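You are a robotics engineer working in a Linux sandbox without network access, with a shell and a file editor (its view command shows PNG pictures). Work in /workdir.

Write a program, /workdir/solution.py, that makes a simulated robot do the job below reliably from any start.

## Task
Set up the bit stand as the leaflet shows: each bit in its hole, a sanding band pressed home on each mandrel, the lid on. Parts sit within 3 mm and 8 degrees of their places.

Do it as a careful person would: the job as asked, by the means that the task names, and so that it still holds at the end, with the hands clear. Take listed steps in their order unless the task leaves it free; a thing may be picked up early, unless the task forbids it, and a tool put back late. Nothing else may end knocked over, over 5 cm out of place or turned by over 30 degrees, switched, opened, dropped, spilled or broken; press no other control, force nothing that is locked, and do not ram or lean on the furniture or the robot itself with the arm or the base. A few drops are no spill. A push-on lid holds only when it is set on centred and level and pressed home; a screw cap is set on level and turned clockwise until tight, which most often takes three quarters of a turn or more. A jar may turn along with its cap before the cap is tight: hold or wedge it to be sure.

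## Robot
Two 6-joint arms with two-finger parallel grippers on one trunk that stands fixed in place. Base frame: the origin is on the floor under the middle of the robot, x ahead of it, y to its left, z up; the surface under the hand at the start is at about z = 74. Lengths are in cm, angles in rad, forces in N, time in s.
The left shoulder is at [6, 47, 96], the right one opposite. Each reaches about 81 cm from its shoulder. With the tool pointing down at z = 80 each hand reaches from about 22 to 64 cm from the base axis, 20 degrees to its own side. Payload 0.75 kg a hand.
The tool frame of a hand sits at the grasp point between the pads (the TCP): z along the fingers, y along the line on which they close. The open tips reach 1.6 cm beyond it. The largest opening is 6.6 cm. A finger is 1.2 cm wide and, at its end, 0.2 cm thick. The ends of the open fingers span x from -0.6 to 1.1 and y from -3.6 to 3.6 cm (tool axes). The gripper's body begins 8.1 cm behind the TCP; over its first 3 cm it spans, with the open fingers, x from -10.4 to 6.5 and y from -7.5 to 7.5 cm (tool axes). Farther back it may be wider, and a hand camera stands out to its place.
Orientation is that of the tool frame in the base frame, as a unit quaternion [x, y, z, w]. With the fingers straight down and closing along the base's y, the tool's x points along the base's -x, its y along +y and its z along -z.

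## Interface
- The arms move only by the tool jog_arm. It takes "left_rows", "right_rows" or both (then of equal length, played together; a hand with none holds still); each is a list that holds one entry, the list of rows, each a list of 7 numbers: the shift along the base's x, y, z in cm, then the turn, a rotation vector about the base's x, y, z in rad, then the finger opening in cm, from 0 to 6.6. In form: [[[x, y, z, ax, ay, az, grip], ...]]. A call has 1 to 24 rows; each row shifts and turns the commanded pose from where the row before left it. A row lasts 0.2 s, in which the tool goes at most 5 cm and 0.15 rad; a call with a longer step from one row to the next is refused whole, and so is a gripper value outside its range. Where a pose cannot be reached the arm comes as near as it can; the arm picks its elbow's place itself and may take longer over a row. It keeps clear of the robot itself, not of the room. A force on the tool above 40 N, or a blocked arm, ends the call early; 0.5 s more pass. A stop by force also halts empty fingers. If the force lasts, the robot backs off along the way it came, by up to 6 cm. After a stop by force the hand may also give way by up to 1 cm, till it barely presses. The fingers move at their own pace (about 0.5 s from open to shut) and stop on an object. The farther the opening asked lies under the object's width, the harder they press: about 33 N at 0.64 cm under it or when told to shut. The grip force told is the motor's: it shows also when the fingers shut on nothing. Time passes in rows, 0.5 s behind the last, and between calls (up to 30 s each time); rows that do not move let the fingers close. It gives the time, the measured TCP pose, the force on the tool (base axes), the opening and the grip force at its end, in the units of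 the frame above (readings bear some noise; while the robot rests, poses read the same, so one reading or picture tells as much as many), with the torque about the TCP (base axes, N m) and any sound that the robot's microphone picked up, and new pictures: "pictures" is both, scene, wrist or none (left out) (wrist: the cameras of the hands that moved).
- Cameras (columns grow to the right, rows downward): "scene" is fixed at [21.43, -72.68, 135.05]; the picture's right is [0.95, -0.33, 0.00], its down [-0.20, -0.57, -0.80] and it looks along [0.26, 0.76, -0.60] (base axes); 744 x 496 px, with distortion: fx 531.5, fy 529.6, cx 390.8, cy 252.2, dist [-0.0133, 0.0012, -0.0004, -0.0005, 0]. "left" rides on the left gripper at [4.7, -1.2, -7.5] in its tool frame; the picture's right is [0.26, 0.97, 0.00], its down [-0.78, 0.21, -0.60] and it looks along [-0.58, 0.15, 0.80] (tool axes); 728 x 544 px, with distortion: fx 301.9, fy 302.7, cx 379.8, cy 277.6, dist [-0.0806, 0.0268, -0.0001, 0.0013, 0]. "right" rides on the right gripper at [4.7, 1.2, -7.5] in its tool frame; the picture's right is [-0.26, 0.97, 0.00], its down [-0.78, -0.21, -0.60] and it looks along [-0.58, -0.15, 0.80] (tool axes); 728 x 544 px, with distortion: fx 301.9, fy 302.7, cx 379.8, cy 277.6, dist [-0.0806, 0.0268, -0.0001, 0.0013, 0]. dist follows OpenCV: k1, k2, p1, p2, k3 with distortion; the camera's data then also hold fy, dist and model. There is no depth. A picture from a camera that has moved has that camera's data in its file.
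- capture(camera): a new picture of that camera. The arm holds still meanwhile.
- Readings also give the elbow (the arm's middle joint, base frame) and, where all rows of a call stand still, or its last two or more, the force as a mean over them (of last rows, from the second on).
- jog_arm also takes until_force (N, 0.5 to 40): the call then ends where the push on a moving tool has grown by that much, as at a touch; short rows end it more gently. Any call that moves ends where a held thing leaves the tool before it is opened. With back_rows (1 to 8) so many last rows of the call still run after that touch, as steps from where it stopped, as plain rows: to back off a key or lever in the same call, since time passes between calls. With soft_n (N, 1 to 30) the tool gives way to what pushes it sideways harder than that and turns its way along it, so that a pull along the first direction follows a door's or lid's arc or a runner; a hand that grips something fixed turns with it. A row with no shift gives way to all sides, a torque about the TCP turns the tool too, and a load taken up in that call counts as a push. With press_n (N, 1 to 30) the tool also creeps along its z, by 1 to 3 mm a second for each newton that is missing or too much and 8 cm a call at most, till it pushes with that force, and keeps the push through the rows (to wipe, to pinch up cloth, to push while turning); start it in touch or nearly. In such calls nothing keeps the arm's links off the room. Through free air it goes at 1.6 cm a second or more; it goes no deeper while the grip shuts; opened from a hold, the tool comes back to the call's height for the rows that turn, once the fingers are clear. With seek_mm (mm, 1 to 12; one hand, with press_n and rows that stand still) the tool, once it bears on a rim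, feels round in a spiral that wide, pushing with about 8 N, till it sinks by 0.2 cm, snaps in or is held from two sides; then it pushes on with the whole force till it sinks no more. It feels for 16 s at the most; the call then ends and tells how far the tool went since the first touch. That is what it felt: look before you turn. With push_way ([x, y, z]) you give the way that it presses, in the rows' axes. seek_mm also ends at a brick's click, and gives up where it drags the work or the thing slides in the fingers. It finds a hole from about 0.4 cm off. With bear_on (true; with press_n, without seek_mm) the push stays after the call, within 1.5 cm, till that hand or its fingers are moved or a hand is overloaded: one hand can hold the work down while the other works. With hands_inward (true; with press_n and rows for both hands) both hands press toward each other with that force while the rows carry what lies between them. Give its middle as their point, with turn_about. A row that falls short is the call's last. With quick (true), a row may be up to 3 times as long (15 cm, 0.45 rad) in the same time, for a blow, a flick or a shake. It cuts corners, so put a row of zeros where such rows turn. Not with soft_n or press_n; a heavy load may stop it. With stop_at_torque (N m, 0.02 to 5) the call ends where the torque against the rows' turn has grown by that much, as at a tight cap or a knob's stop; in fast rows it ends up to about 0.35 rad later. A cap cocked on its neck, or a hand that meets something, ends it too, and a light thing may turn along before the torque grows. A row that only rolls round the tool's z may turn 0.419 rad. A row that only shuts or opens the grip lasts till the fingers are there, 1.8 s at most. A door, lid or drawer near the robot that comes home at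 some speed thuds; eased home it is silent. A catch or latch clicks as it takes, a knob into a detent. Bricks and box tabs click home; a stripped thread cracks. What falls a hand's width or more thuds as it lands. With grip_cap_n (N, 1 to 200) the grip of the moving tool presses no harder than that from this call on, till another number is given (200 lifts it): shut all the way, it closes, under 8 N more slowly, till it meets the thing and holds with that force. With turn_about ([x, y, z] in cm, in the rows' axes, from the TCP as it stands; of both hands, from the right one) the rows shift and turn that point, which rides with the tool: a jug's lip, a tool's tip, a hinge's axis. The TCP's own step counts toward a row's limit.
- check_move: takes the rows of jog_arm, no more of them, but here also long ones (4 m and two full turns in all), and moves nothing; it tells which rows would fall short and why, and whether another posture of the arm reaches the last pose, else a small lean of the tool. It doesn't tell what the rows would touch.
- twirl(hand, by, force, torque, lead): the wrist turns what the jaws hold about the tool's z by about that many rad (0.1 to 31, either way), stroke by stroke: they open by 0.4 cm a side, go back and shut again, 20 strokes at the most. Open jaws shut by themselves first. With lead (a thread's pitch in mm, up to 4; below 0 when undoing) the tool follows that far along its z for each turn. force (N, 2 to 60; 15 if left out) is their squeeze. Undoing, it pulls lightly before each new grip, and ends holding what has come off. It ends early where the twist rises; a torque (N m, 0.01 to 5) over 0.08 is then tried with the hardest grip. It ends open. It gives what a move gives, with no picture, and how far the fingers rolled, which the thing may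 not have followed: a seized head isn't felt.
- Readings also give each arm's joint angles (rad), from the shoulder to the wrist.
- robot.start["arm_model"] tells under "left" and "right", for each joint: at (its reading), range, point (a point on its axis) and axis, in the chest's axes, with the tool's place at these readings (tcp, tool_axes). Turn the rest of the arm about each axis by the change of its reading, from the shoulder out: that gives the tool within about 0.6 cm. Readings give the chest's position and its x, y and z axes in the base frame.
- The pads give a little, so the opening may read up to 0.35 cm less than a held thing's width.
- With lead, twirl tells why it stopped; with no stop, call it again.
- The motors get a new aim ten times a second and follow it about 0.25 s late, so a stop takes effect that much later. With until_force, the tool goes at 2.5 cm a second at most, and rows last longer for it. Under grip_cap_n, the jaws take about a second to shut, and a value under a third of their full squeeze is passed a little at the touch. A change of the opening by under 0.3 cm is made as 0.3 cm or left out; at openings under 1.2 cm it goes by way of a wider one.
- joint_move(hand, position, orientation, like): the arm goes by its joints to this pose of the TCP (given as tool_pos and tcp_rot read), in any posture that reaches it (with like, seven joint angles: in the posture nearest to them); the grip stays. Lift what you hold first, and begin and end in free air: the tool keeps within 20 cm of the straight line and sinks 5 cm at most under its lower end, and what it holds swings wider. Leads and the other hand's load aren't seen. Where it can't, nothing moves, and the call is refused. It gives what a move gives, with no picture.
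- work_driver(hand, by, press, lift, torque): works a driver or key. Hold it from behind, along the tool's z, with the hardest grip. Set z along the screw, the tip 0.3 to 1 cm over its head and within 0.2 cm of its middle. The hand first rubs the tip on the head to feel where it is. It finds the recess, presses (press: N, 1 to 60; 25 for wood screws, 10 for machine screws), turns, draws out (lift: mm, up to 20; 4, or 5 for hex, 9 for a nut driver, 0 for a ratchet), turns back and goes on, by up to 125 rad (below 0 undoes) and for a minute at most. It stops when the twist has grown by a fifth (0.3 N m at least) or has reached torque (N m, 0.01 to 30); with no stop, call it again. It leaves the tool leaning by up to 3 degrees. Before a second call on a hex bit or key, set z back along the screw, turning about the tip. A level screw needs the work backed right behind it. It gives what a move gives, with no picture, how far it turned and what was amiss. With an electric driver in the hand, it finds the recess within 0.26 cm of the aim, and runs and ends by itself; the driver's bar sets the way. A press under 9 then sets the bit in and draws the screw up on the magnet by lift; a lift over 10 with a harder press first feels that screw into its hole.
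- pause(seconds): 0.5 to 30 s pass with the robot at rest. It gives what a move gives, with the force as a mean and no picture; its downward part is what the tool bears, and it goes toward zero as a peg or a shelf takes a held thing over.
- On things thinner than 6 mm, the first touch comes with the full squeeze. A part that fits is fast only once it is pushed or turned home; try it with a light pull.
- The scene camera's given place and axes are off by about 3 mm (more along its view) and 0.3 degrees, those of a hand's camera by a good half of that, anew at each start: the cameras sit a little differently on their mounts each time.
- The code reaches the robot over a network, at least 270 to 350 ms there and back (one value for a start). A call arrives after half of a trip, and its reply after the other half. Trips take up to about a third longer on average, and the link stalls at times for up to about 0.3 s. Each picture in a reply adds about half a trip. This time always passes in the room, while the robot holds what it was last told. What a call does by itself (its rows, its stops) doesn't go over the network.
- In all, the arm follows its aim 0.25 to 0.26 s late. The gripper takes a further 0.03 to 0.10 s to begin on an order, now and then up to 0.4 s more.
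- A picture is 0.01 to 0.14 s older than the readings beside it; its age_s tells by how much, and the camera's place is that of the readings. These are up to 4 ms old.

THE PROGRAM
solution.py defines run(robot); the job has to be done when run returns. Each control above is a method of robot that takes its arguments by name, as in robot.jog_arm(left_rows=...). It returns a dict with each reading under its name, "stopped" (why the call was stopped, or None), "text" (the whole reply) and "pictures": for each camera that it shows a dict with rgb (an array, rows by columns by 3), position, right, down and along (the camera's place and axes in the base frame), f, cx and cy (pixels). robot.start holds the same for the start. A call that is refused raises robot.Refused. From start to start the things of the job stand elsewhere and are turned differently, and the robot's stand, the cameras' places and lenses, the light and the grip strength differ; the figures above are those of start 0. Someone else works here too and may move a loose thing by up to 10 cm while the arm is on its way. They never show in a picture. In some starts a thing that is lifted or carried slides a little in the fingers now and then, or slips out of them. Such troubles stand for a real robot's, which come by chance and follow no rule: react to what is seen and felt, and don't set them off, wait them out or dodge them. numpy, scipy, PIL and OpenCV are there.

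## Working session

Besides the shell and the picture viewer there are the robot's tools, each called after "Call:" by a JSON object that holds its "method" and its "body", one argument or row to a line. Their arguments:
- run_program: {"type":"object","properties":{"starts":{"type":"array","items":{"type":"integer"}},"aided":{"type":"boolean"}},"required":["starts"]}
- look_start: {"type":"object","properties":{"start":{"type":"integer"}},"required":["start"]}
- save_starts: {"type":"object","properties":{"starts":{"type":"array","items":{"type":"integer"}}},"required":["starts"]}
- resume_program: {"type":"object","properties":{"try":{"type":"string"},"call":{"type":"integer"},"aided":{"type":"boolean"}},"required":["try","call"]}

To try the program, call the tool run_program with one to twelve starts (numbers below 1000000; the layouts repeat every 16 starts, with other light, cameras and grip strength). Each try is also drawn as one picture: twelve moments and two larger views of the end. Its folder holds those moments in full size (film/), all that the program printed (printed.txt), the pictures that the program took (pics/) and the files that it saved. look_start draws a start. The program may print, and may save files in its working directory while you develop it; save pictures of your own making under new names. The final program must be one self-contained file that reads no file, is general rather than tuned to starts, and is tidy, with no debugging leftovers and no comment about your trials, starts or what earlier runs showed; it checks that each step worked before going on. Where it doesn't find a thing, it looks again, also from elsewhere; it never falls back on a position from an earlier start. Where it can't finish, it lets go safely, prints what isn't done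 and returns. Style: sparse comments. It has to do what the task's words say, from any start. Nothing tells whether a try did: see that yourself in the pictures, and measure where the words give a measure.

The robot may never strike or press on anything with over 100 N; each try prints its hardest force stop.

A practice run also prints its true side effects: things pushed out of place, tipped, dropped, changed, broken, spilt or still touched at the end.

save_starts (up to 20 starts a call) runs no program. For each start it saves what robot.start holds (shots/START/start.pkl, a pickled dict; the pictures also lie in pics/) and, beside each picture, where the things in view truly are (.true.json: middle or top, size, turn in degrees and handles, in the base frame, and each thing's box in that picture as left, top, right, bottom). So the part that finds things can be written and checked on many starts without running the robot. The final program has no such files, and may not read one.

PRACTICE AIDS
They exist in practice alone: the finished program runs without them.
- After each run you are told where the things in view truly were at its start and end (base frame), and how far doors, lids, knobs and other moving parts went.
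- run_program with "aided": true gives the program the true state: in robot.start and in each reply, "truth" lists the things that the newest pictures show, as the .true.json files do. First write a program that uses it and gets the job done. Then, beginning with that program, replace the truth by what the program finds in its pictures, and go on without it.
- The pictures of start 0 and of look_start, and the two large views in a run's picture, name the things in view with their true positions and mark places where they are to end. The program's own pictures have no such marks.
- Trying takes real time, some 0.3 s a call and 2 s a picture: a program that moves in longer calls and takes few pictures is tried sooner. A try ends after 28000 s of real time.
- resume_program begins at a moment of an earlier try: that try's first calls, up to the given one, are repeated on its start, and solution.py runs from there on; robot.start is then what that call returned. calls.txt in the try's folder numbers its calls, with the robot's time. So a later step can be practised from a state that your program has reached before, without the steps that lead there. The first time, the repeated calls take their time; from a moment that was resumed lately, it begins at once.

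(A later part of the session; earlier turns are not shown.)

```bash
cd /workdir && ls && wc -l src/*.py
```

```text
__pycache__
build.py
core.py
data.py
dbg.py
dev.py
dv.py
exp1.py
exp2.py
exp3.py
exp4.py
exp5.py
exp6.py
geo.py
kin.py
mont.py
pics
plot.py
pnp.pkl
runs
shots
show.py
solution.py
src
start0
t1.py
t10.py
t11.py
t12.py
t13.py
t14.py
t15.py
t16.py
t2.py
t20.py
t3.py
t4.py
t5.py
t6.py
t7.py
t8.py
t9.py
v
vis.py
zoom.py
   80 src/a_geometry.py
  120 src/b_shapes.py
  155 src/c_view.py
  181 src/d_arm.py
  144 src/e_world.py
   59 src/f_find.py
  192 src/g_scene.py
  142 src/h_handling.py
 1073 total
```

```bash
cd /workdir && cat src/a_*.py src/b_*.py src/c_*.py
```

```text
"""Sets up the bit stand: mandrels, sanding bands, the other bits, then the lid."""
import copy
import functools
import itertools

import cv2
import numpy as np
from scipy.spatial import cKDTree
from scipy.spatial.transform import Rotation

TABLE = 74.0
UP = np.array([0.0, 0.0, 1.0])


# ---------------------------------------------------------------- geometry

def norm(v):
    return np.linalg.norm(v, axis=-1)


def unit(v):
    return v / np.maximum(norm(v), 1e-12)[..., None]


def turn(v):
    return cv2.Rodrigues(np.asarray(v, float))[0]


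def rotvec(R):
    return Rotation.from_matrix(R).as_rotvec()


def rz(a):
    c, s = np.cos(a), np.sin(a)
    return np.array([[c, -s, 0], [s, c, 0], [0, 0, 1.0]])


def ry(a):
    c, s = np.cos(a), np.sin(a)
    return np.array([[c, 0, s], [0, 1.0, 0], [-s, 0, c]])


def wrap(a, period=2 * np.pi):
    return (a + period / 2) % period - period / 2


def bearing(v):
    return np.arctan2(v[1], v[0])


def swing(a, b):
    """The smallest rotation that takes direction a to direction b."""
    axis = np.cross(unit(a), unit(b))
    if norm(axis) < 1e-9:
        return np.eye(3) if a @ b > 0 else np.diag([1.0, -1, -1])
    return turn(unit(axis) * np.arctan2(norm(axis), unit(a) @ unit(b)))


def stance(azimuth, tilt, over=False):
    """Tool pointing down, leant toward an azimuth, with its camera under the fingers or over them."""
    R = rz(azimuth) @ ry(np.pi - tilt)
    return R @ rz(np.pi) if over else R


def ring(r, z, at=(0, 0), n=16):
    a = np.arange(n) * 2 * np.pi / n
    return np.c_[at[0] + r * np.cos(a), at[1] + r * np.sin(a), np.full(n, z)]


def slab(a, b, heights, corner=0.01, at=(0, 0)):
    t = np.linspace(0, np.pi / 2, 5)
    rim = np.vstack([np.c_[sx * (a - corner + corner * np.cos(t)), sy * (b - corner + corner * np.sin(t))]
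                     for sx in (1, -1) for sy in (1, -1)]) + at
    return np.vstack([np.c_[rim, np.full(len(rim), z)] for z in heights])


def lathe(*profile):
    return np.vstack([ring(r, z) for z, r in profile])


# ---------------------------------------------------------------- shapes of things

class Shape:
    """Convex pieces as (vertices, layer, colour of inside minus outside). Higher layers hide lower ones."""

    def __init__(self, pieces):
        self.pieces = pieces
        self.V = np.vstack([p[0] for p in pieces])
        self.first = np.cumsum([0] + [len(p[0]) for p in pieces])


ANY = np.zeros(3)
BRIGHT = unit(np.ones(3))
DARK = -BRIGHT
COPPER = unit(np.array([1, -0.4, -0.6]))
LABEL = unit(np.array([0.1, -1, -0.5]))

DECK = 2.6
FOAM = 2.4
TRAY = 0.8
LID_TOP, KNOB = 4.6, 0.8
BAND_LENGTH, BAND_RADIUS = 1.3, 0.4
FLANGE = 2.74
SHANK = 0.1175
BACK_ROW = [(x, 1.7) for x in (-5.1, -1.7, 1.7, 5.1)]
FRONT_ROW = [(x, -1.7) for x in (-5.1, -1.7, 1.7, 5.1)]
SLOTS = [(x, y) for y in (2, -2) for x in (-5.4, -1.8, 1.8, 5.4)]

# The leaflet's plan, left to right as seen from the label.
BAND_ORDER = ['brown', 'yellow', 'pink', 'blue']
BIT_ORDER = ['flame', 'carbide', 'polisher', 'brush']

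HEADS = {
    'mandrel': [lathe((2.66, 0.41), (FLANGE, 0.41)), lathe((FLANGE, 0.305), (3.78, 0.305), (4.0, 0.228))],
    'flame': [lathe((2.72, 0.13), (2.99, 0.29), (3.3, 0.325), (3.72, 0.25), (4.06, 0.15), (4.2, 0.03))],
    'carbide': [lathe((2.8, 0.35), (4.02, 0.35), (4.1, 0.28))],
    'polisher': [lathe((2.7, 0.35), (2.96, 0.47), (3.53, 0.41), (4.04, 0.25), (4.3, 0.13))],
    'brush': [lathe((2.7, 0.22), (4.22, 0.49))],
}


def bit_shape(kind, sunk=0.0, shank=DARK):
    return Shape([(lathe((sunk, SHANK), (2.75, SHANK)), 0, shank)] + [(V, 0, ANY) for V in HEADS[kind]])


def band_shape(eye):
    end = BAND_LENGTH if eye[2] > 0 else 0
    pieces = [(lathe((0, BAND_RADIUS), (BAND_LENGTH, BAND_RADIUS)), 0, ANY)]
    if abs(unit(eye - end * UP)[2]) > 0.45:
        pieces.append((ring(0.32, end), 1, ANY))
    return Shape(pieces)


def bore(at, eye):
    """The dark of a countersunk hole as it shows from the eye, drawn on the deck."""
    P = ring(0.136, DECK - 0.135, at, 12)
    P += (eye - P) * 0.135 / max(eye[2] - P[0, 2], 0.5)
    d = P[:, :2] - at
    P[:, :2] = at + d * np.minimum(1, 0.275 / norm(d))[:, None]
    return P


def base_shape(eye):
    pieces = [(slab(8, 4.6, (0, 1.81)), 0, COPPER),
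              (np.vstack([slab(7.15, 3.75, (1.81, DECK - 0.03), 0.4), slab(7.12, 3.72, [DECK], 0.4)]), 1, -COPPER),
              (slab(7.135, 3.735, [DECK - 0.015], 0.4), 2, BRIGHT),
              (slab(1.495, 0.29, [DECK + 0.02], at=(0, -3.1)), 3, LABEL)]
    return Shape(pieces + [(bore(h, eye), 3, DARK) for h in BACK_ROW + FRONT_ROW])


def board_shape():
    return Shape([(slab(9, 5.5, (0, 0.79), 1.0), 0, DARK), (slab(7.2, 3.395, (0.79, FOAM)), 1, DARK),
                  (slab(7.2, 3.395, [FOAM]), 2, ANY)] + [(ring(0.255, FOAM, s, 12), 3, DARK) for s in SLOTS])


def tray_shape():
    return Shape([(slab(9.5, 8.5, (0, TRAY), 1.0), 0, DARK)])


def lid_shape():
    return Shape([(slab(7.55, 4.15, (0, LID_TOP), 0.6), 0, DARK), (lathe((LID_TOP, KNOB), (5.8, KNOB)), 1, COPPER)])


def finger_pieces(opening):
    wedge = np.array([[0.85, 0, 1.58], [-0.14, 0, 1.53], [0.85, 0.18, 1.58], [-0.14, 0.18, 1.53],
                      [-2.73, 0.72, -5.57], [-2.73, 2.9, -5.57], [2.05, 0.7, -4.57], [2.05, 2.91, -4.57]])
    boss = np.vstack([ring(1.28, y, (1.45, -5.04))[:, [0, 2, 1]] for y in (0.81, 2.65)])
    block = np.array(list(itertools.product((-2.3, 2.7), (0.8, 2.6), (-5.6, -7.0))))
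    return [((V + [0, opening / 2, 0]) * [1, side, 1], 0, DARK) for side in (-1, 1) for V in (wedge, boss, block)]


def box(x, y, z):
    return np.array(list(itertools.product(x, y, z)), float)


BODY = [box((-2.8, 2.8), (-7.5, 7.5), (-11, -7.2)), box((2, 6.5), (-3, 3), (-11, -7)),
        box((-10.4, -2), (-2.8, 2.8), (-14, -8.1)), box((-3.5, 3.5), (-4, 4), (-24, -11))]


def hand_shape(opening):
    return Shape(finger_pieces(opening) + [(V, 0, DARK) for V in BODY])


@functools.lru_cache(None)
def hand_cloud(opening):
    """Points over the hand, and the room that each of them should keep."""
    points = []
    for V, _, _ in finger_pieces(opening)[::3]:
        for t in (0, 0.06, 0.14, 0.24, 0.36, 0.5, 0.66, 0.83, 1):
            a, b, c, d = V[:4] * (1 - t) + V[[6, 4, 7, 5]] * t
            points += [a, b, c, d, (c + d) / 2]
    points += [p for V, _, _ in finger_pieces(opening)[1::3] for p in V[::4]]
    for V in BODY:
        low, high = V.min(0), V.max(0)
        grid = box(*[np.linspace(a, b, int((b - a) / 2.2) + 2) for a, b in zip(low, high)])
        points += list(grid[((grid == low) | (grid == high)).any(1)])
    points = np.array(points)
    return points, np.clip(0.1 * (1.5 - points[:, 2]), 0, 0.7)


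# ---------------------------------------------------------------- pictures

class View:
    def __init__(self, pic, R, o, gain=1.0):
        self.rgb = cv2.GaussianBlur(pic['rgb'].astype(np.float32) * np.float32(gain), (0, 0), 0.6)
        self.f = np.array([pic['f'], pic.get('fy', pic['f'])])
        self.c = np.array([pic['cx'], pic['cy']])
        self.dist = np.array(pic.get('dist', np.zeros(5)), float)
        self.R, self.o = R, o
        self.hidden = np.zeros(self.rgb.shape[:2], np.uint8)

    def pix(self, X):
        C = (X - self.o) @ self.R
        n = C[..., :2] / np.maximum(C[..., 2:], 0.5)
        x, y = n[..., 0], n[..., 1]
        k1, k2, p1, p2, k3 = self.dist
        r = np.minimum(x * x + y * y, 3.0)
        return np.stack([x * k + 2 * p1 * x * y + p2 * (r + 2 * x * x), y * k + p1 * (r + 2 * y * y) + 2 * p2 * x * y], -1) * self.f + self.c

    def rays(self, uv):
        n = (np.asarray(uv, float).reshape(-1, 1, 2) - self.c) / self.f
        n = cv2.undistortPointsIter(n, np.eye(3), self.dist, None, None, (3, 20, 1e-9)).reshape(-1, 2)
        return unit(np.c_[n, np.ones(len(n))]) @ self.R.T

    def on_plane(self, uv, z):
        d = self.rays(uv)
        return self.o + d * ((z - self.o[2]) / np.minimum(d[:, 2], -1e-3))[:, None]

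    def sample(self, uv, image=None):
        image = self.rgb if image is None else image
        m = np.ascontiguousarray(uv.reshape(-1, 2).T, np.float32)
        pad = -m.shape[1] % 256
        m = np.pad(m, ((0, 0), (0, pad))).reshape(2, -1, 256)
        out = cv2.remap(image, m[0], m[1], cv2.INTER_LINEAR, borderMode=cv2.BORDER_REPLICATE)
        return out.reshape(-1, *image.shape[2:])[:uv.size // 2].reshape(*uv.shape[:-1], *image.shape[2:])

    def sees(self, uv):
        h, w = self.hidden.shape
        u, v = np.clip(np.rint(uv), -1, 9999).astype(int).T
        inside = (u > 2) & (u < w - 3) & (v > 2) & (v < h - 3)
        return inside & (self.hidden[v.clip(0, h - 1), u.clip(0, w - 1)] == 0)

    def cover(self, shape, V, grow=2, mask=None):
        mask = np.zeros_like(self.hidden) if mask is None else mask
        uv = np.clip(self.pix(V), -3000, 3000)
        for a, b in zip(shape.first, shape.first[1:]):
            hull = cv2.convexHull(np.rint(uv[a:b]).astype(np.int32))
            cv2.fillConvexPoly(mask, hull, 1)
            if grow:
                cv2.polylines(mask, [hull], True, 1, 2 * grow)
        return mask

    def masked(self, things):
        view = copy.copy(self)
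        view.hidden = self.hidden.copy()
        for thing in things:
            self.cover(*thing.model(self.o), mask=view.hidden)
        return view

    def outline(self, shape, V, step=3.0):
        """Visible outline samples: two vertex indices, the share between them, pixel, outward normal, colour weights."""
        uv = self.pix(V)
        front = (V - self.o) @ self.R[:, 2] > 1.5
        hulls = []
        for (_, layer, w), a, b in zip(shape.pieces, shape.first, shape.first[1:]):
            if not front[a:b].all():
                continue
            n = (V[a:b] - self.o) @ self.R
            i = a + cv2.convexHull((n[:, :2] / n[:, 2:] * 300).astype(np.float32), returnPoints=False).ravel()
            j = np.roll(i, -1)
            keep = norm(uv[j] - uv[i]) > 1e-3
            if keep.sum() > 2:
                hulls.append((i[keep], j[keep], layer, w))
        out = []
        for k, (i, j, layer, w) in enumerate(hulls):
            ends = np.r_[0, np.cumsum(np.minimum(norm(uv[j] - uv[i]), 900))]
            count = max(6, int(ends[-1] / step))
            s = (np.arange(count) + 0.5) * ends[-1] / count
            e = np.searchsorted(ends, s) - 1
            t = ((s - ends[e]) / np.diff(ends)[e])[:, None]
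            X = V[i[e]] * (1 - t) + V[j[e]] * t
            p = self.pix(X)
            d = unit(self.pix(X + 0.01 * unit(V[j[e]] - V[i[e]])) - p + 1e-12)
            n = np.c_[d[:, 1], -d[:, 0]]
            ok = self.sees(p)
            for m, (i2, j2, layer2, _) in enumerate(hulls):
                if m != k and layer2 >= layer:
                    d2 = unit(uv[j2] - uv[i2])
                    n2 = np.c_[d2[:, 1], -d2[:, 0]]
                    ok &= ((p + n) @ n2.T - (uv[i2] * n2).sum(1)).max(1) > 0
            out.append((i[e][ok], j[e][ok], t[ok], p[ok], n[ok], np.tile(w, (ok.sum(), 1))))
        if not out:
            return [np.zeros(0, int)] * 2 + [np.zeros((0, k)) for k in (1, 2, 2, 3)]
        return [np.concatenate(c) for c in zip(*out)]

    def contrast(self, p, n, w):
        """Step in colour across an edge, and that step as a share of the brightness there."""
        a, b = self.sample(p - 0.8 * n), self.sample(p + 0.8 * n)
        d = a - b
        g = np.where(np.abs(w).sum(-1) > 0, (d * w).sum(-1), norm(d))
        return g, g / ((a + b).mean(-1) / 2 + 40)

    def edges(self, p, n, w, reach):
        s = np.arange(-reach - 0.5, reach + 0.6, 0.5)
        g, rel = self.contrast(p[:, None] + s[:, None] * n[:, None], n[:, None], w[:, None])
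        peak = (g[:, 1:-1] >= g[:, :-2]) & (g[:, 1:-1] > g[:, 2:])
        merit = peak * np.sqrt(np.clip(rel[:, 1:-1], 0, 0.5)) * np.exp(-0.5 * (s[1:-1] / reach) ** 2)
        k = merit.argmax(1) + 1
        r = np.arange(len(p))
        a, b, c = g[r, k - 1], g[r, k], g[r, k + 1]
        shift = s[k] + 0.25 * np.clip((a - c) / np.minimum(a - 2 * b + c, -1e-6), -1, 1)
        return shift, (merit.max(1) > 0) * np.clip((rel[r, k] - 0.03) / 0.1, 0, 1)

    def match(self, shape, V, reach, step=1.5):
        """Best shift of a shape's outline in the picture, with its score from 0 to 1."""
        _, _, _, p, n, w = self.outline(shape, V, 4.0)
        if len(p) < 6:
            return np.zeros(2), 0.0
        k = slice(None, None, len(p) // 150 + 1)
        s = np.arange(-int(reach / step), int(reach / step) + 1) * step
        grid = np.stack(np.meshgrid(s, s), -1).reshape(-1, 2)
        score = np.clip(self.contrast(p[k] + grid[:, None], n[k], w[k])[1] / 0.2, 0, 1).mean(1)
        best = (score * (1 - 0.15 * (grid ** 2).sum(1) / max(reach, 1) ** 2)).argmax()
        return grid[best], score[best]


def fit(views, shape, place, sigma, x=None, reaches=(4, 3, 2, 1.5), step=3.0):
    """Fits parameters x (prior 0 +- sigma) so that the vertices place(x) lie on edges in the views."""
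    sigma = np.asarray(sigma, float)
    x = np.zeros(len(sigma)) if x is None else np.array(x, float)
    for reach in reaches:
        V = place(x)
        steps = [place(x + d) for d in np.diag(sigma * 1e-3)]
        J, shift, weight = [], [], []
        for view in views:
            i, j, t, p, n, w = view.outline(shape, V, step)
            if len(i):
                J.append(np.array([((view.pix(W[i] * (1 - t) + W[j] * t) - p) * n).sum(1) * 1e3 for W in steps]).T)
                s, c = view.edges(p, n, w, reach)
                shift.append(s)
                weight.append(c)
        if not J:
            return x, 0.0, np.diag(sigma ** 2), 0
        J, shift, weight = np.vstack(J), np.concatenate(shift), np.concatenate(weight)
        d = np.zeros(len(x))
        for scale in (reach, reach / 2, reach / 3, reach / 4, reach / 4):
            w = weight / (1 + ((shift - J @ d) / scale) ** 2) ** 2
            H = (J.T * w) @ J + np.eye(len(x))
            d = np.linalg.solve(H, J.T @ (w * shift) - x / sigma)
        x = x + d * sigma
    hit = weight * (np.abs(shift - J @ d) < 0.8)
    return x, hit.mean(), np.linalg.inv(H) * np.outer(sigma, sigma), hit.sum()
```

```bash
cd /workdir && cat src/d_*.py src/e_*.py src/f_*.py
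```

```text
# ---------------------------------------------------------------- arms

class Trouble(Exception):
    pass


UPPER_ARM, FOREARM, HAND = np.array([5.955, 0, 30.0]), 30.0, 19.972
LOW = np.array([-3.0, -1.7, 0.1, -2.9, 0.12, -2.97])
HIGH = np.array([3.0, 1.19, 3.0, 2.9, 2.12, 2.97])
PLAY = np.array([0.0024, 0.012, 0.0065, 0.003, 0.004, 0.003])
TIP = np.array([0.35, 0, 1.55])
WIDE = 6.6


class Arm:
    """One arm. Poses are true ones: the readings with the joints' offsets added."""

    def __init__(self, link, side):
        self.link, self.side = link, side
        self.sign = -1 if side == 'left' else 1
        self.shoulder = np.array([6, -47 * self.sign, 0]) + np.round(link.reply['chest position'], 1)
        self.offsets = np.zeros(6)
        self.bias = np.zeros(3)
        self.aim_p, self.aim_R = self.read('tool_pos'), stance(0, 0)
        self.grip = WIDE
        self.held = None
        picture = link.reply['pictures'][side]
        R = Rotation.from_quat(self.read('tcp_rot')).as_matrix()
        self.cam_R = Rotation.from_matrix(R.T @ np.array([picture[k] for k in ('right', 'down', 'along')]).T).as_matrix()
        self.cam_p = (picture['position'] - self.read('tool_pos')) @ R
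        self.seat_camera(picture)

    def read(self, name):
        return np.array(self.link.reply[f'{self.side}_{name}'], float)

    def width(self):
        return float(self.read('grip_width'))

    def joints(self):
        return np.delete(self.read('joint angles'), 2)

    def forward(self, q):
        """Tool position and axes, and a point and an axis for each joint."""
        R1 = rz(self.sign * q[0])
        elbow = self.shoulder + R1 @ ry(q[1]) @ UPPER_ARM
        R3 = R1 @ ry(q[1] + q[2])
        wrist = elbow + FOREARM * R3[:, 2]
        R4 = R3 @ rz(self.sign * q[3])
        R = R4 @ ry(q[4]) @ rz(self.sign * q[5])
        points = np.array([self.shoulder, self.shoulder, elbow, wrist, wrist, wrist])
        axes = np.array([self.sign * UP, R1[:, 1], R1[:, 1], self.sign * R3[:, 2], R4[:, 1], self.sign * R[:, 2]])
        return wrist + HAND * R[:, 2], R, points, axes

    def inverse(self, p, R):
        d = p - HAND * R[:, 2] - self.shoulder
        upper, crook = norm(UPPER_ARM), np.arctan2(UPPER_ARM[0], UPPER_ARM[2])
        bend = np.arccos(np.clip((d @ d - upper ** 2 - FOREARM ** 2) / (2 * upper * FOREARM), -1, 1))
        lean = np.arctan2(norm(d[:2]), d[2]) - np.arctan2(FOREARM * np.sin(bend), upper + FOREARM * np.cos(bend)) - crook
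        M = (rz(bearing(d)) @ ry(lean + bend + crook)).T @ R
        return np.array([self.sign * bearing(d), lean, bend + crook, self.sign * np.arctan2(M[1, 2], M[0, 2]),
                         np.arccos(np.clip(M[2, 2], -1, 1)), self.sign * np.arctan2(M[2, 1], -M[2, 0])])

    def ease(self, p, R):
        """How comfortably a pose is reached: 1 is easy, below 0 is out of reach."""
        q = self.inverse(p, R) - self.offsets
        return min(1.0, (q[2] - 0.55) / 0.4, (q[4] - 0.2) / 0.25, (np.minimum(q - LOW, HIGH - q) / 0.15).min())

    def heading(self, point):
        return bearing(point - self.shoulder)

    def pose(self):
        q = self.joints()
        p, R = self.forward(q + self.offsets)[:2]
        return p + self.read('tool_pos') - self.forward(q)[0] + self.bias, R

    def point(self, local):
        p, R = self.pose()
        return p + R @ local

    def command(self, p, R):
        """The joint command under which the tool comes down to rest at a true pose."""
        lever = norm((p - 10 * R[:, 2] - self.shoulder)[:2])
        return self.inverse(p, R) - self.offsets - [0, 0.00066 * lever - 0.038, -0.007, 0, 0.022, 0]

    def send(self, rows, **options):
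        """Plays rows, and tells why they were stopped if they were."""
        for k in range(0, len(rows), 24):
            part = [[float(v) for v in row] for row in rows[k:k + 24]]
            stopped = self.link.jog(**{f'{self.side}_rows': [part]}, **options)
            if stopped:
                self.aim_p = self.read('tool_pos')
                self.aim_R = Rotation.from_quat(self.read('tcp_rot')).as_matrix()
                return stopped
            for row in part:
                self.aim_p, self.aim_R = self.aim_p + row[:3], turn(row[3:6]) @ self.aim_R
        return None

    def rows_through(self, poses):
        rows, p0, R0 = [], self.aim_p, self.aim_R
        for p, R in poses:
            step = np.r_[p - p0, rotvec(R @ R0.T)]
            n = int(max(norm(step[:3]) / 4.5, norm(step[3:]) / 0.14)) + 1
            rows += [[*step / n, self.grip]] * n
            p0, R0 = p, R
        return rows

    def rows_along(self, *moves, step=0.5):
        rows = []
        for move in moves:
            n = int(norm(move) / step) + 1
            rows += [[*np.asarray(move) / n, 0, 0, 0, self.grip]] * n
        return rows

    def shift(self, *moves, step=0.5, **options):
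        return self.send(self.rows_along(*moves, step=step), **options)

    def lift(self, height, step=0.4):
        """Rises straight after a descent, taking up the joints' play first."""
        q = self.inverse(self.aim_p, self.aim_R)
        way = self.inverse(self.aim_p + UP, self.aim_R) - q
        slack = 1.7 * PLAY * np.clip(way / 0.004, -1, 1)
        return self.send(self.rows_through([self.forward(q + slack)[:2]]) + self.rows_along(height * UP, step=step))

    def swivel(self, S, about):
        """Turns the tool by S about one of its points."""
        return self.send(self.rows_through([(self.aim_p + (np.eye(3) - S) @ self.aim_R @ about, S @ self.aim_R)]))

    def land(self, local, goal, tolerance, tries=12):
        """Brings a point of the tool down to a goal, in hops that all take up the play the same way."""
        hop = rz(self.heading(goal)) @ [0.35, 0.35, 2.0]
        for k in range(tries + 1):
            miss = goal - self.point(local)
            if norm(miss[:2]) < tolerance * (1 + 0.06 * k) and abs(miss[2]) < 0.12:
                return True
            if k < tries:
                miss *= 1.0 if norm(miss[:2]) > 0.15 or abs(miss[2]) > 0.25 else 0.6
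                if self.shift(hop + [*miss[:2], max(miss[2], 0)], min(miss[2], 0) * UP - hop):
                    break
        return False

    def set_grip(self, opening, **options):
        self.grip = opening
        self.send([[0, 0, 0, 0, 0, 0, opening]] * 3, **options)
        return self.width()

    def camera(self, p, R):
        return R @ self.cam_R, p + R @ self.cam_p

    def seat_camera(self, picture):
        """Finds the camera's seat on its mount from the outline of the fingers."""
        view = View(picture, self.cam_R, self.cam_p)
        height, width = view.hidden.shape
        view.hidden[int(0.8 * height):] = view.hidden[:, :width // 5] = view.hidden[:, -width // 6:] = 1
        wedges = Shape(finger_pieces(self.width())[::3])
        x, score, _, _ = fit([view], wedges, lambda x: (wedges.V - view.o - x[:3]) @ turn(x[3:]) + view.o,
                             [0.2] * 3 + [0.003] * 3, reaches=(20, 14, 9, 5, 3, 2, 2))
        if score > 0.8:
            self.cam_p, self.cam_R = self.cam_p + x[:3], turn(x[3:]) @ self.cam_R
        self.lens = View(picture, self.cam_R, self.cam_p)
        pixels = self.lens.rgb[:height // 3:4, ::4].reshape(-1, 3)
        self.gain = 190 / np.median(pixels[pixels.sum(1) > np.percentile(pixels.sum(1), 40)], axis=0)


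class Link:
    """The robot, with its newest readings."""

    def __init__(self, robot):
        self.robot, self.reply = robot, robot.start

    def jog(self, **arguments):
        try:
            self.reply = self.robot.jog_arm(**arguments)
        except self.robot.Refused as reason:
            raise Trouble(f'a move was refused: {reason}')
        return self.reply['stopped']

    def pictures(self, arms):
        self.jog(pictures='wrist', **{f'{arm.side}_rows': [[[0, 0, 0, 0, 0, 0, arm.grip]]] for arm in arms})
        return [self.reply['pictures'][arm.side] for arm in arms]


# ---------------------------------------------------------------- things and the arms' calibration

class Thing:
    """Its frame lies at the middle of its foot, and rides on its carrier: a hand, another thing or None."""

    def __init__(self, kind, t, R=np.eye(3), carrier=None, colour=None):
        self.kind, self.colour = kind, colour
        self.sunk = 0.0
        self.put(np.array(t, float), R, carrier)

    def __str__(self):
        return f'{self.colour} band' if self.colour else self.kind

    def pose(self):
        if self.carrier is None:
            return self.t, self.R
        p, R = self.carrier.pose()
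        return p + R @ self.t, R @ self.R

    def put(self, t, R, carrier):
        p, S = (np.zeros(3), np.eye(3)) if carrier is None else carrier.pose()
        self.t, self.R, self.carrier = (t - p) @ S, S.T @ R, carrier

    def at(self, *local):
        t, R = self.pose()
        return t + R @ np.r_[(0, 0, *np.hstack(local))[-3:]]

    def axis(self):
        return self.pose()[1][:, 2]

    def yaw(self):
        return bearing(self.pose()[1][:, 0])

    def shape(self, eye):
        if self.kind in HEADS:
            return bit_shape(self.kind, self.sunk, ANY if self.sunk else DARK)
        if self.kind in ('base', 'band'):
            return {'base': base_shape, 'band': band_shape}[self.kind](eye)
        return {'board': board_shape, 'tray': tray_shape, 'lid': lid_shape}[self.kind]()

    def model(self, eye=1e3 * UP):
        t, R = self.pose()
        shape = self.shape((eye - t) @ R)
        return shape, shape.V @ R.T + t

    def blocks(self):
        """Upright blocks round the thing: middle, x axis, half sizes and top."""
        shape, V = self.model()
        axis = self.axis()
        frame = rz(self.yaw() if abs(axis[2]) > 0.7 else bearing(axis))
        for a, b in list(zip(shape.first, shape.first[1:]))[:1 if self.kind == 'band' else 2 + (self.kind in HEADS)]:
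            low, high = (V[a:b] @ frame).min(0), (V[a:b] @ frame).max(0)
            yield [*(frame @ (low + high) / 2)[:2], *frame[:2, 0], *(high - low)[:2] / 2, high[2]]

    def refine(self, views, sigma, pivot, frame=np.eye(3), reaches=(4, 3, 2, 1.5)):
        """Fits shifts along and turns about the frame's axes, and gives the share of the outline that was found."""
        (t, R), c = self.pose(), self.at(pivot)
        shape, V = self.model(views[0].o)
        x, score, _, _ = fit(views, shape, lambda x: (V - c) @ turn(frame @ x[3:]).T + c + frame @ x[:3],
                             np.maximum(sigma, 1e-5), reaches=reaches, step=1.5)
        S = turn(frame @ x[3:])
        self.put(S @ (t - c) + c + frame @ x[:3], S @ R, self.carrier)
        return score


class Sight:
    """Where a thing seems to be in one view, fitted from a guess that may be off by some pixels."""

    def __init__(self, view, thing, search, sigma):
        t, R = thing.pose()
        if search:
            middle = view.pix(t + 2 * UP)
            S = swing(*view.rays([middle, middle + view.match(*thing.model(view.o), search, 2)[0]]))
            t, R = S @ (t - view.o) + view.o, S @ R
        for reaches in ((10, 8, 6, 4), (3, 2, 2)) if search else ((5, 3, 2, 2),):
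            shape = thing.shape((view.o - t) @ R)
            V = shape.V @ R.T
            x, self.score, self.cover, self.count = fit([view], shape, lambda x: V @ turn(x[3:]).T + t + x[:3],
                                                        np.repeat(sigma, 3), reaches=reaches)
            t, R = t + x[:3], turn(x[3:]) @ R
        self.t, self.R, self.thing = t, R, thing

    def good(self):
        return self.score > 0.3 and self.count > 60


class Calibration:
    """Finds the joints' offsets from sights of flat things, which mostly stay put between sights."""

    PRIOR = np.array([0.025, 0.02, 0.02, 0.06, 0.03, 0.04])

    def __init__(self, arms):
        self.arms, self.sights = arms, []

    def add(self, arm, sight):
        p, R = arm.pose()
        q = arm.joints()
        sight.arm, sight.q, sight.rest = arm, q, arm.read('tool_pos') - arm.forward(q)[0]
        sight.local_t, sight.local_R = (sight.t - p) @ R, R.T @ sight.R
        sight.place = np.r_[sight.t[:2], bearing(sight.R[:, 0])]
        self.sights.append(sight)
        del self.sights[20:-30]
        for k in range(6):
            self.improve(k > 1)
        sight.thing.put(np.r_[sight.place[:2], TABLE], rz(sight.place[2]), None)

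    def improve(self, robust):
        size = 12 + 3 * len(self.sights)
        H, g = np.zeros((size, size)), np.zeros(size)

        def term(columns, J, miss, noise, tail):
            W = np.linalg.inv(noise)
            if tail:
                W = W / (1 + miss @ W @ miss / tail)
            H[np.ix_(columns, columns)] += J.T @ W @ J
            g[columns] -= J.T @ W @ miss

        for k, arm in enumerate(self.arms):
            term(6 * k + np.arange(6), np.eye(6), arm.offsets, np.diag(self.PRIOR ** 2), 0)
        before = {}
        for k, sight in enumerate(self.sights):
            own, loose = 12 + 3 * k + np.arange(3), sight is self.sights[-1] and not robust
            p, R, points, axes = sight.arm.forward(sight.q + sight.arm.offsets)
            t = p + sight.rest + R @ sight.local_t
            sight.miss = np.r_[t - [*sight.place[:2], TABLE], rotvec(R @ sight.local_R @ rz(-sight.place[2]))]
            J = np.vstack([np.cross(axes, t - points).T, axes.T])
            noise = 4 * sight.cover + J @ J.T * 0.001 ** 2 + np.diag([0.03] * 3 + [0.002] * 3) ** 2
            term(np.r_[6 * self.arms.index(sight.arm) + np.arange(6), own], np.c_[J, -np.eye(6)[:, [0, 1, 5]]],
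                 sight.miss, noise, 0 if loose else 15)
            if sight.thing in before:
                place, columns = before[sight.thing]
                step = sight.place - place
                step[2] = wrap(step[2])
                if norm(step * [1, 1, 10]) < 4:
                    term(np.r_[own, columns], np.c_[np.eye(3), -np.eye(3)], step,
                         np.diag([0.03, 0.03, 0.003]) ** 2, 0 if loose else 6)
            before[sight.thing] = sight.place, own
        change = np.linalg.solve(H, g)
        for k, arm in enumerate(self.arms):
            arm.offsets = arm.offsets + change[6 * k:6 * k + 6]
        for sight, step in zip(self.sights, change[12:].reshape(-1, 3)):
            sight.place = sight.place + step


# ---------------------------------------------------------------- finding things

NEAR, FAR, SIDE = 27.0, 66.0, 52.0
CELL = 0.4
GRID = np.stack(np.meshgrid(np.arange(NEAR - 6, FAR + 10, CELL), np.arange(-SIDE, SIDE, CELL), indexing='ij'), -1)
FOOTPRINT = {'base': (8, 4.6), 'board': (9, 5.5), 'tray': (9.5, 8.5), 'lid': (7.55, 4.15)}


def top_view(view, z):
    """The picture laid flat at a height, and where it shows the table's working part."""
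    X = np.dstack([GRID, np.full(GRID.shape[:2], z)])
    uv = view.pix(X)
    seen = view.sees(uv.reshape(-1, 2)).reshape(uv.shape[:2]) & (unit(X - view.o) @ view.R[:, 2] > 0.55)
    return view.sample(uv), seen & (GRID[..., 0] > NEAR) & (GRID[..., 0] < FAR + 2)


def find_flat(view, kind):
    """Likely places of the base, the bit board or the band tray, best first."""
    rgb, seen = top_view(view, TABLE + {'base': 1.8, 'board': 1.5, 'tray': TRAY}[kind])
    grey = rgb.mean(-1) + 1
    if kind == 'base':
        mark = np.clip(((rgb[..., 0] - rgb[..., 1:].mean(-1)) / grey - 0.04) / 0.1, 0, 1)
    else:
        share = grey / np.percentile(grey[seen], 70) if seen.any() else grey
        dark = np.clip((0.5 - share) / 0.15, 0, 1)
        mark = dark if kind == 'board' else np.clip((0.85 - share) / 0.1, 0, 1) - dark
    a, b = (7.2, 3.4) if kind == 'board' else FOOTPRINT[kind]
    s = np.arange(-36, 37) * CELL
    found = []
    for yaw in np.arange(0, np.pi, np.pi / 36):
        x, y = np.moveaxis(np.stack(np.meshgrid(s, s, indexing='ij'), -1) @ rz(yaw)[:2, :2], -1, 0)
        out = np.maximum(np.abs(x) - a, np.abs(y) - b)
        inside = (out < 0) & (out > (-1.0 if kind == 'base' else -3.0))
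        around = (out > 0.6) & (out < 2.5) | (out < -2) & (kind == 'base')
        means = []
        for zone in (inside, around):
            total, count = (cv2.filter2D(np.float32(m), -1, np.float32(zone / zone.sum()), borderType=cv2.BORDER_CONSTANT)
                            for m in (mark * seen, seen))
            means.append(total / np.maximum(count, 0.6 if zone is inside else 0.3))
        score = means[0] - means[1]
        k = np.unravel_index(score.argmax(), score.shape)
        found.append((score[k], np.r_[GRID[k], TABLE], yaw))
    score, t, yaw = max(found, key=lambda f: f[0])
    if score < 0.15:
        return []
    return [Thing(kind, t, rz(yaw + d)) for d in ((0, np.pi) if kind == 'base' else (0, np.pi / 2) if kind == 'tray' else (0,))]


def label_shown(view, t, R):
    """How much pinker the deck is where the label should be than across from it."""
    spots = np.c_[np.linspace(-1.2, 1.2, 7), np.full(7, -3.1), np.full(7, DECK)]
    pink = []
    for side in (1, -1):
        uv = view.pix(spots * [1, side, 1] @ R.T + t)
        rgb = view.sample(uv)[view.sees(uv)]
        pink.append(np.median((rgb[:, 0] - rgb[:, 1]) / (rgb.mean(1) + 1)) if len(rgb) > 1 else 0.12)
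    return pink[0] - pink[1]
```

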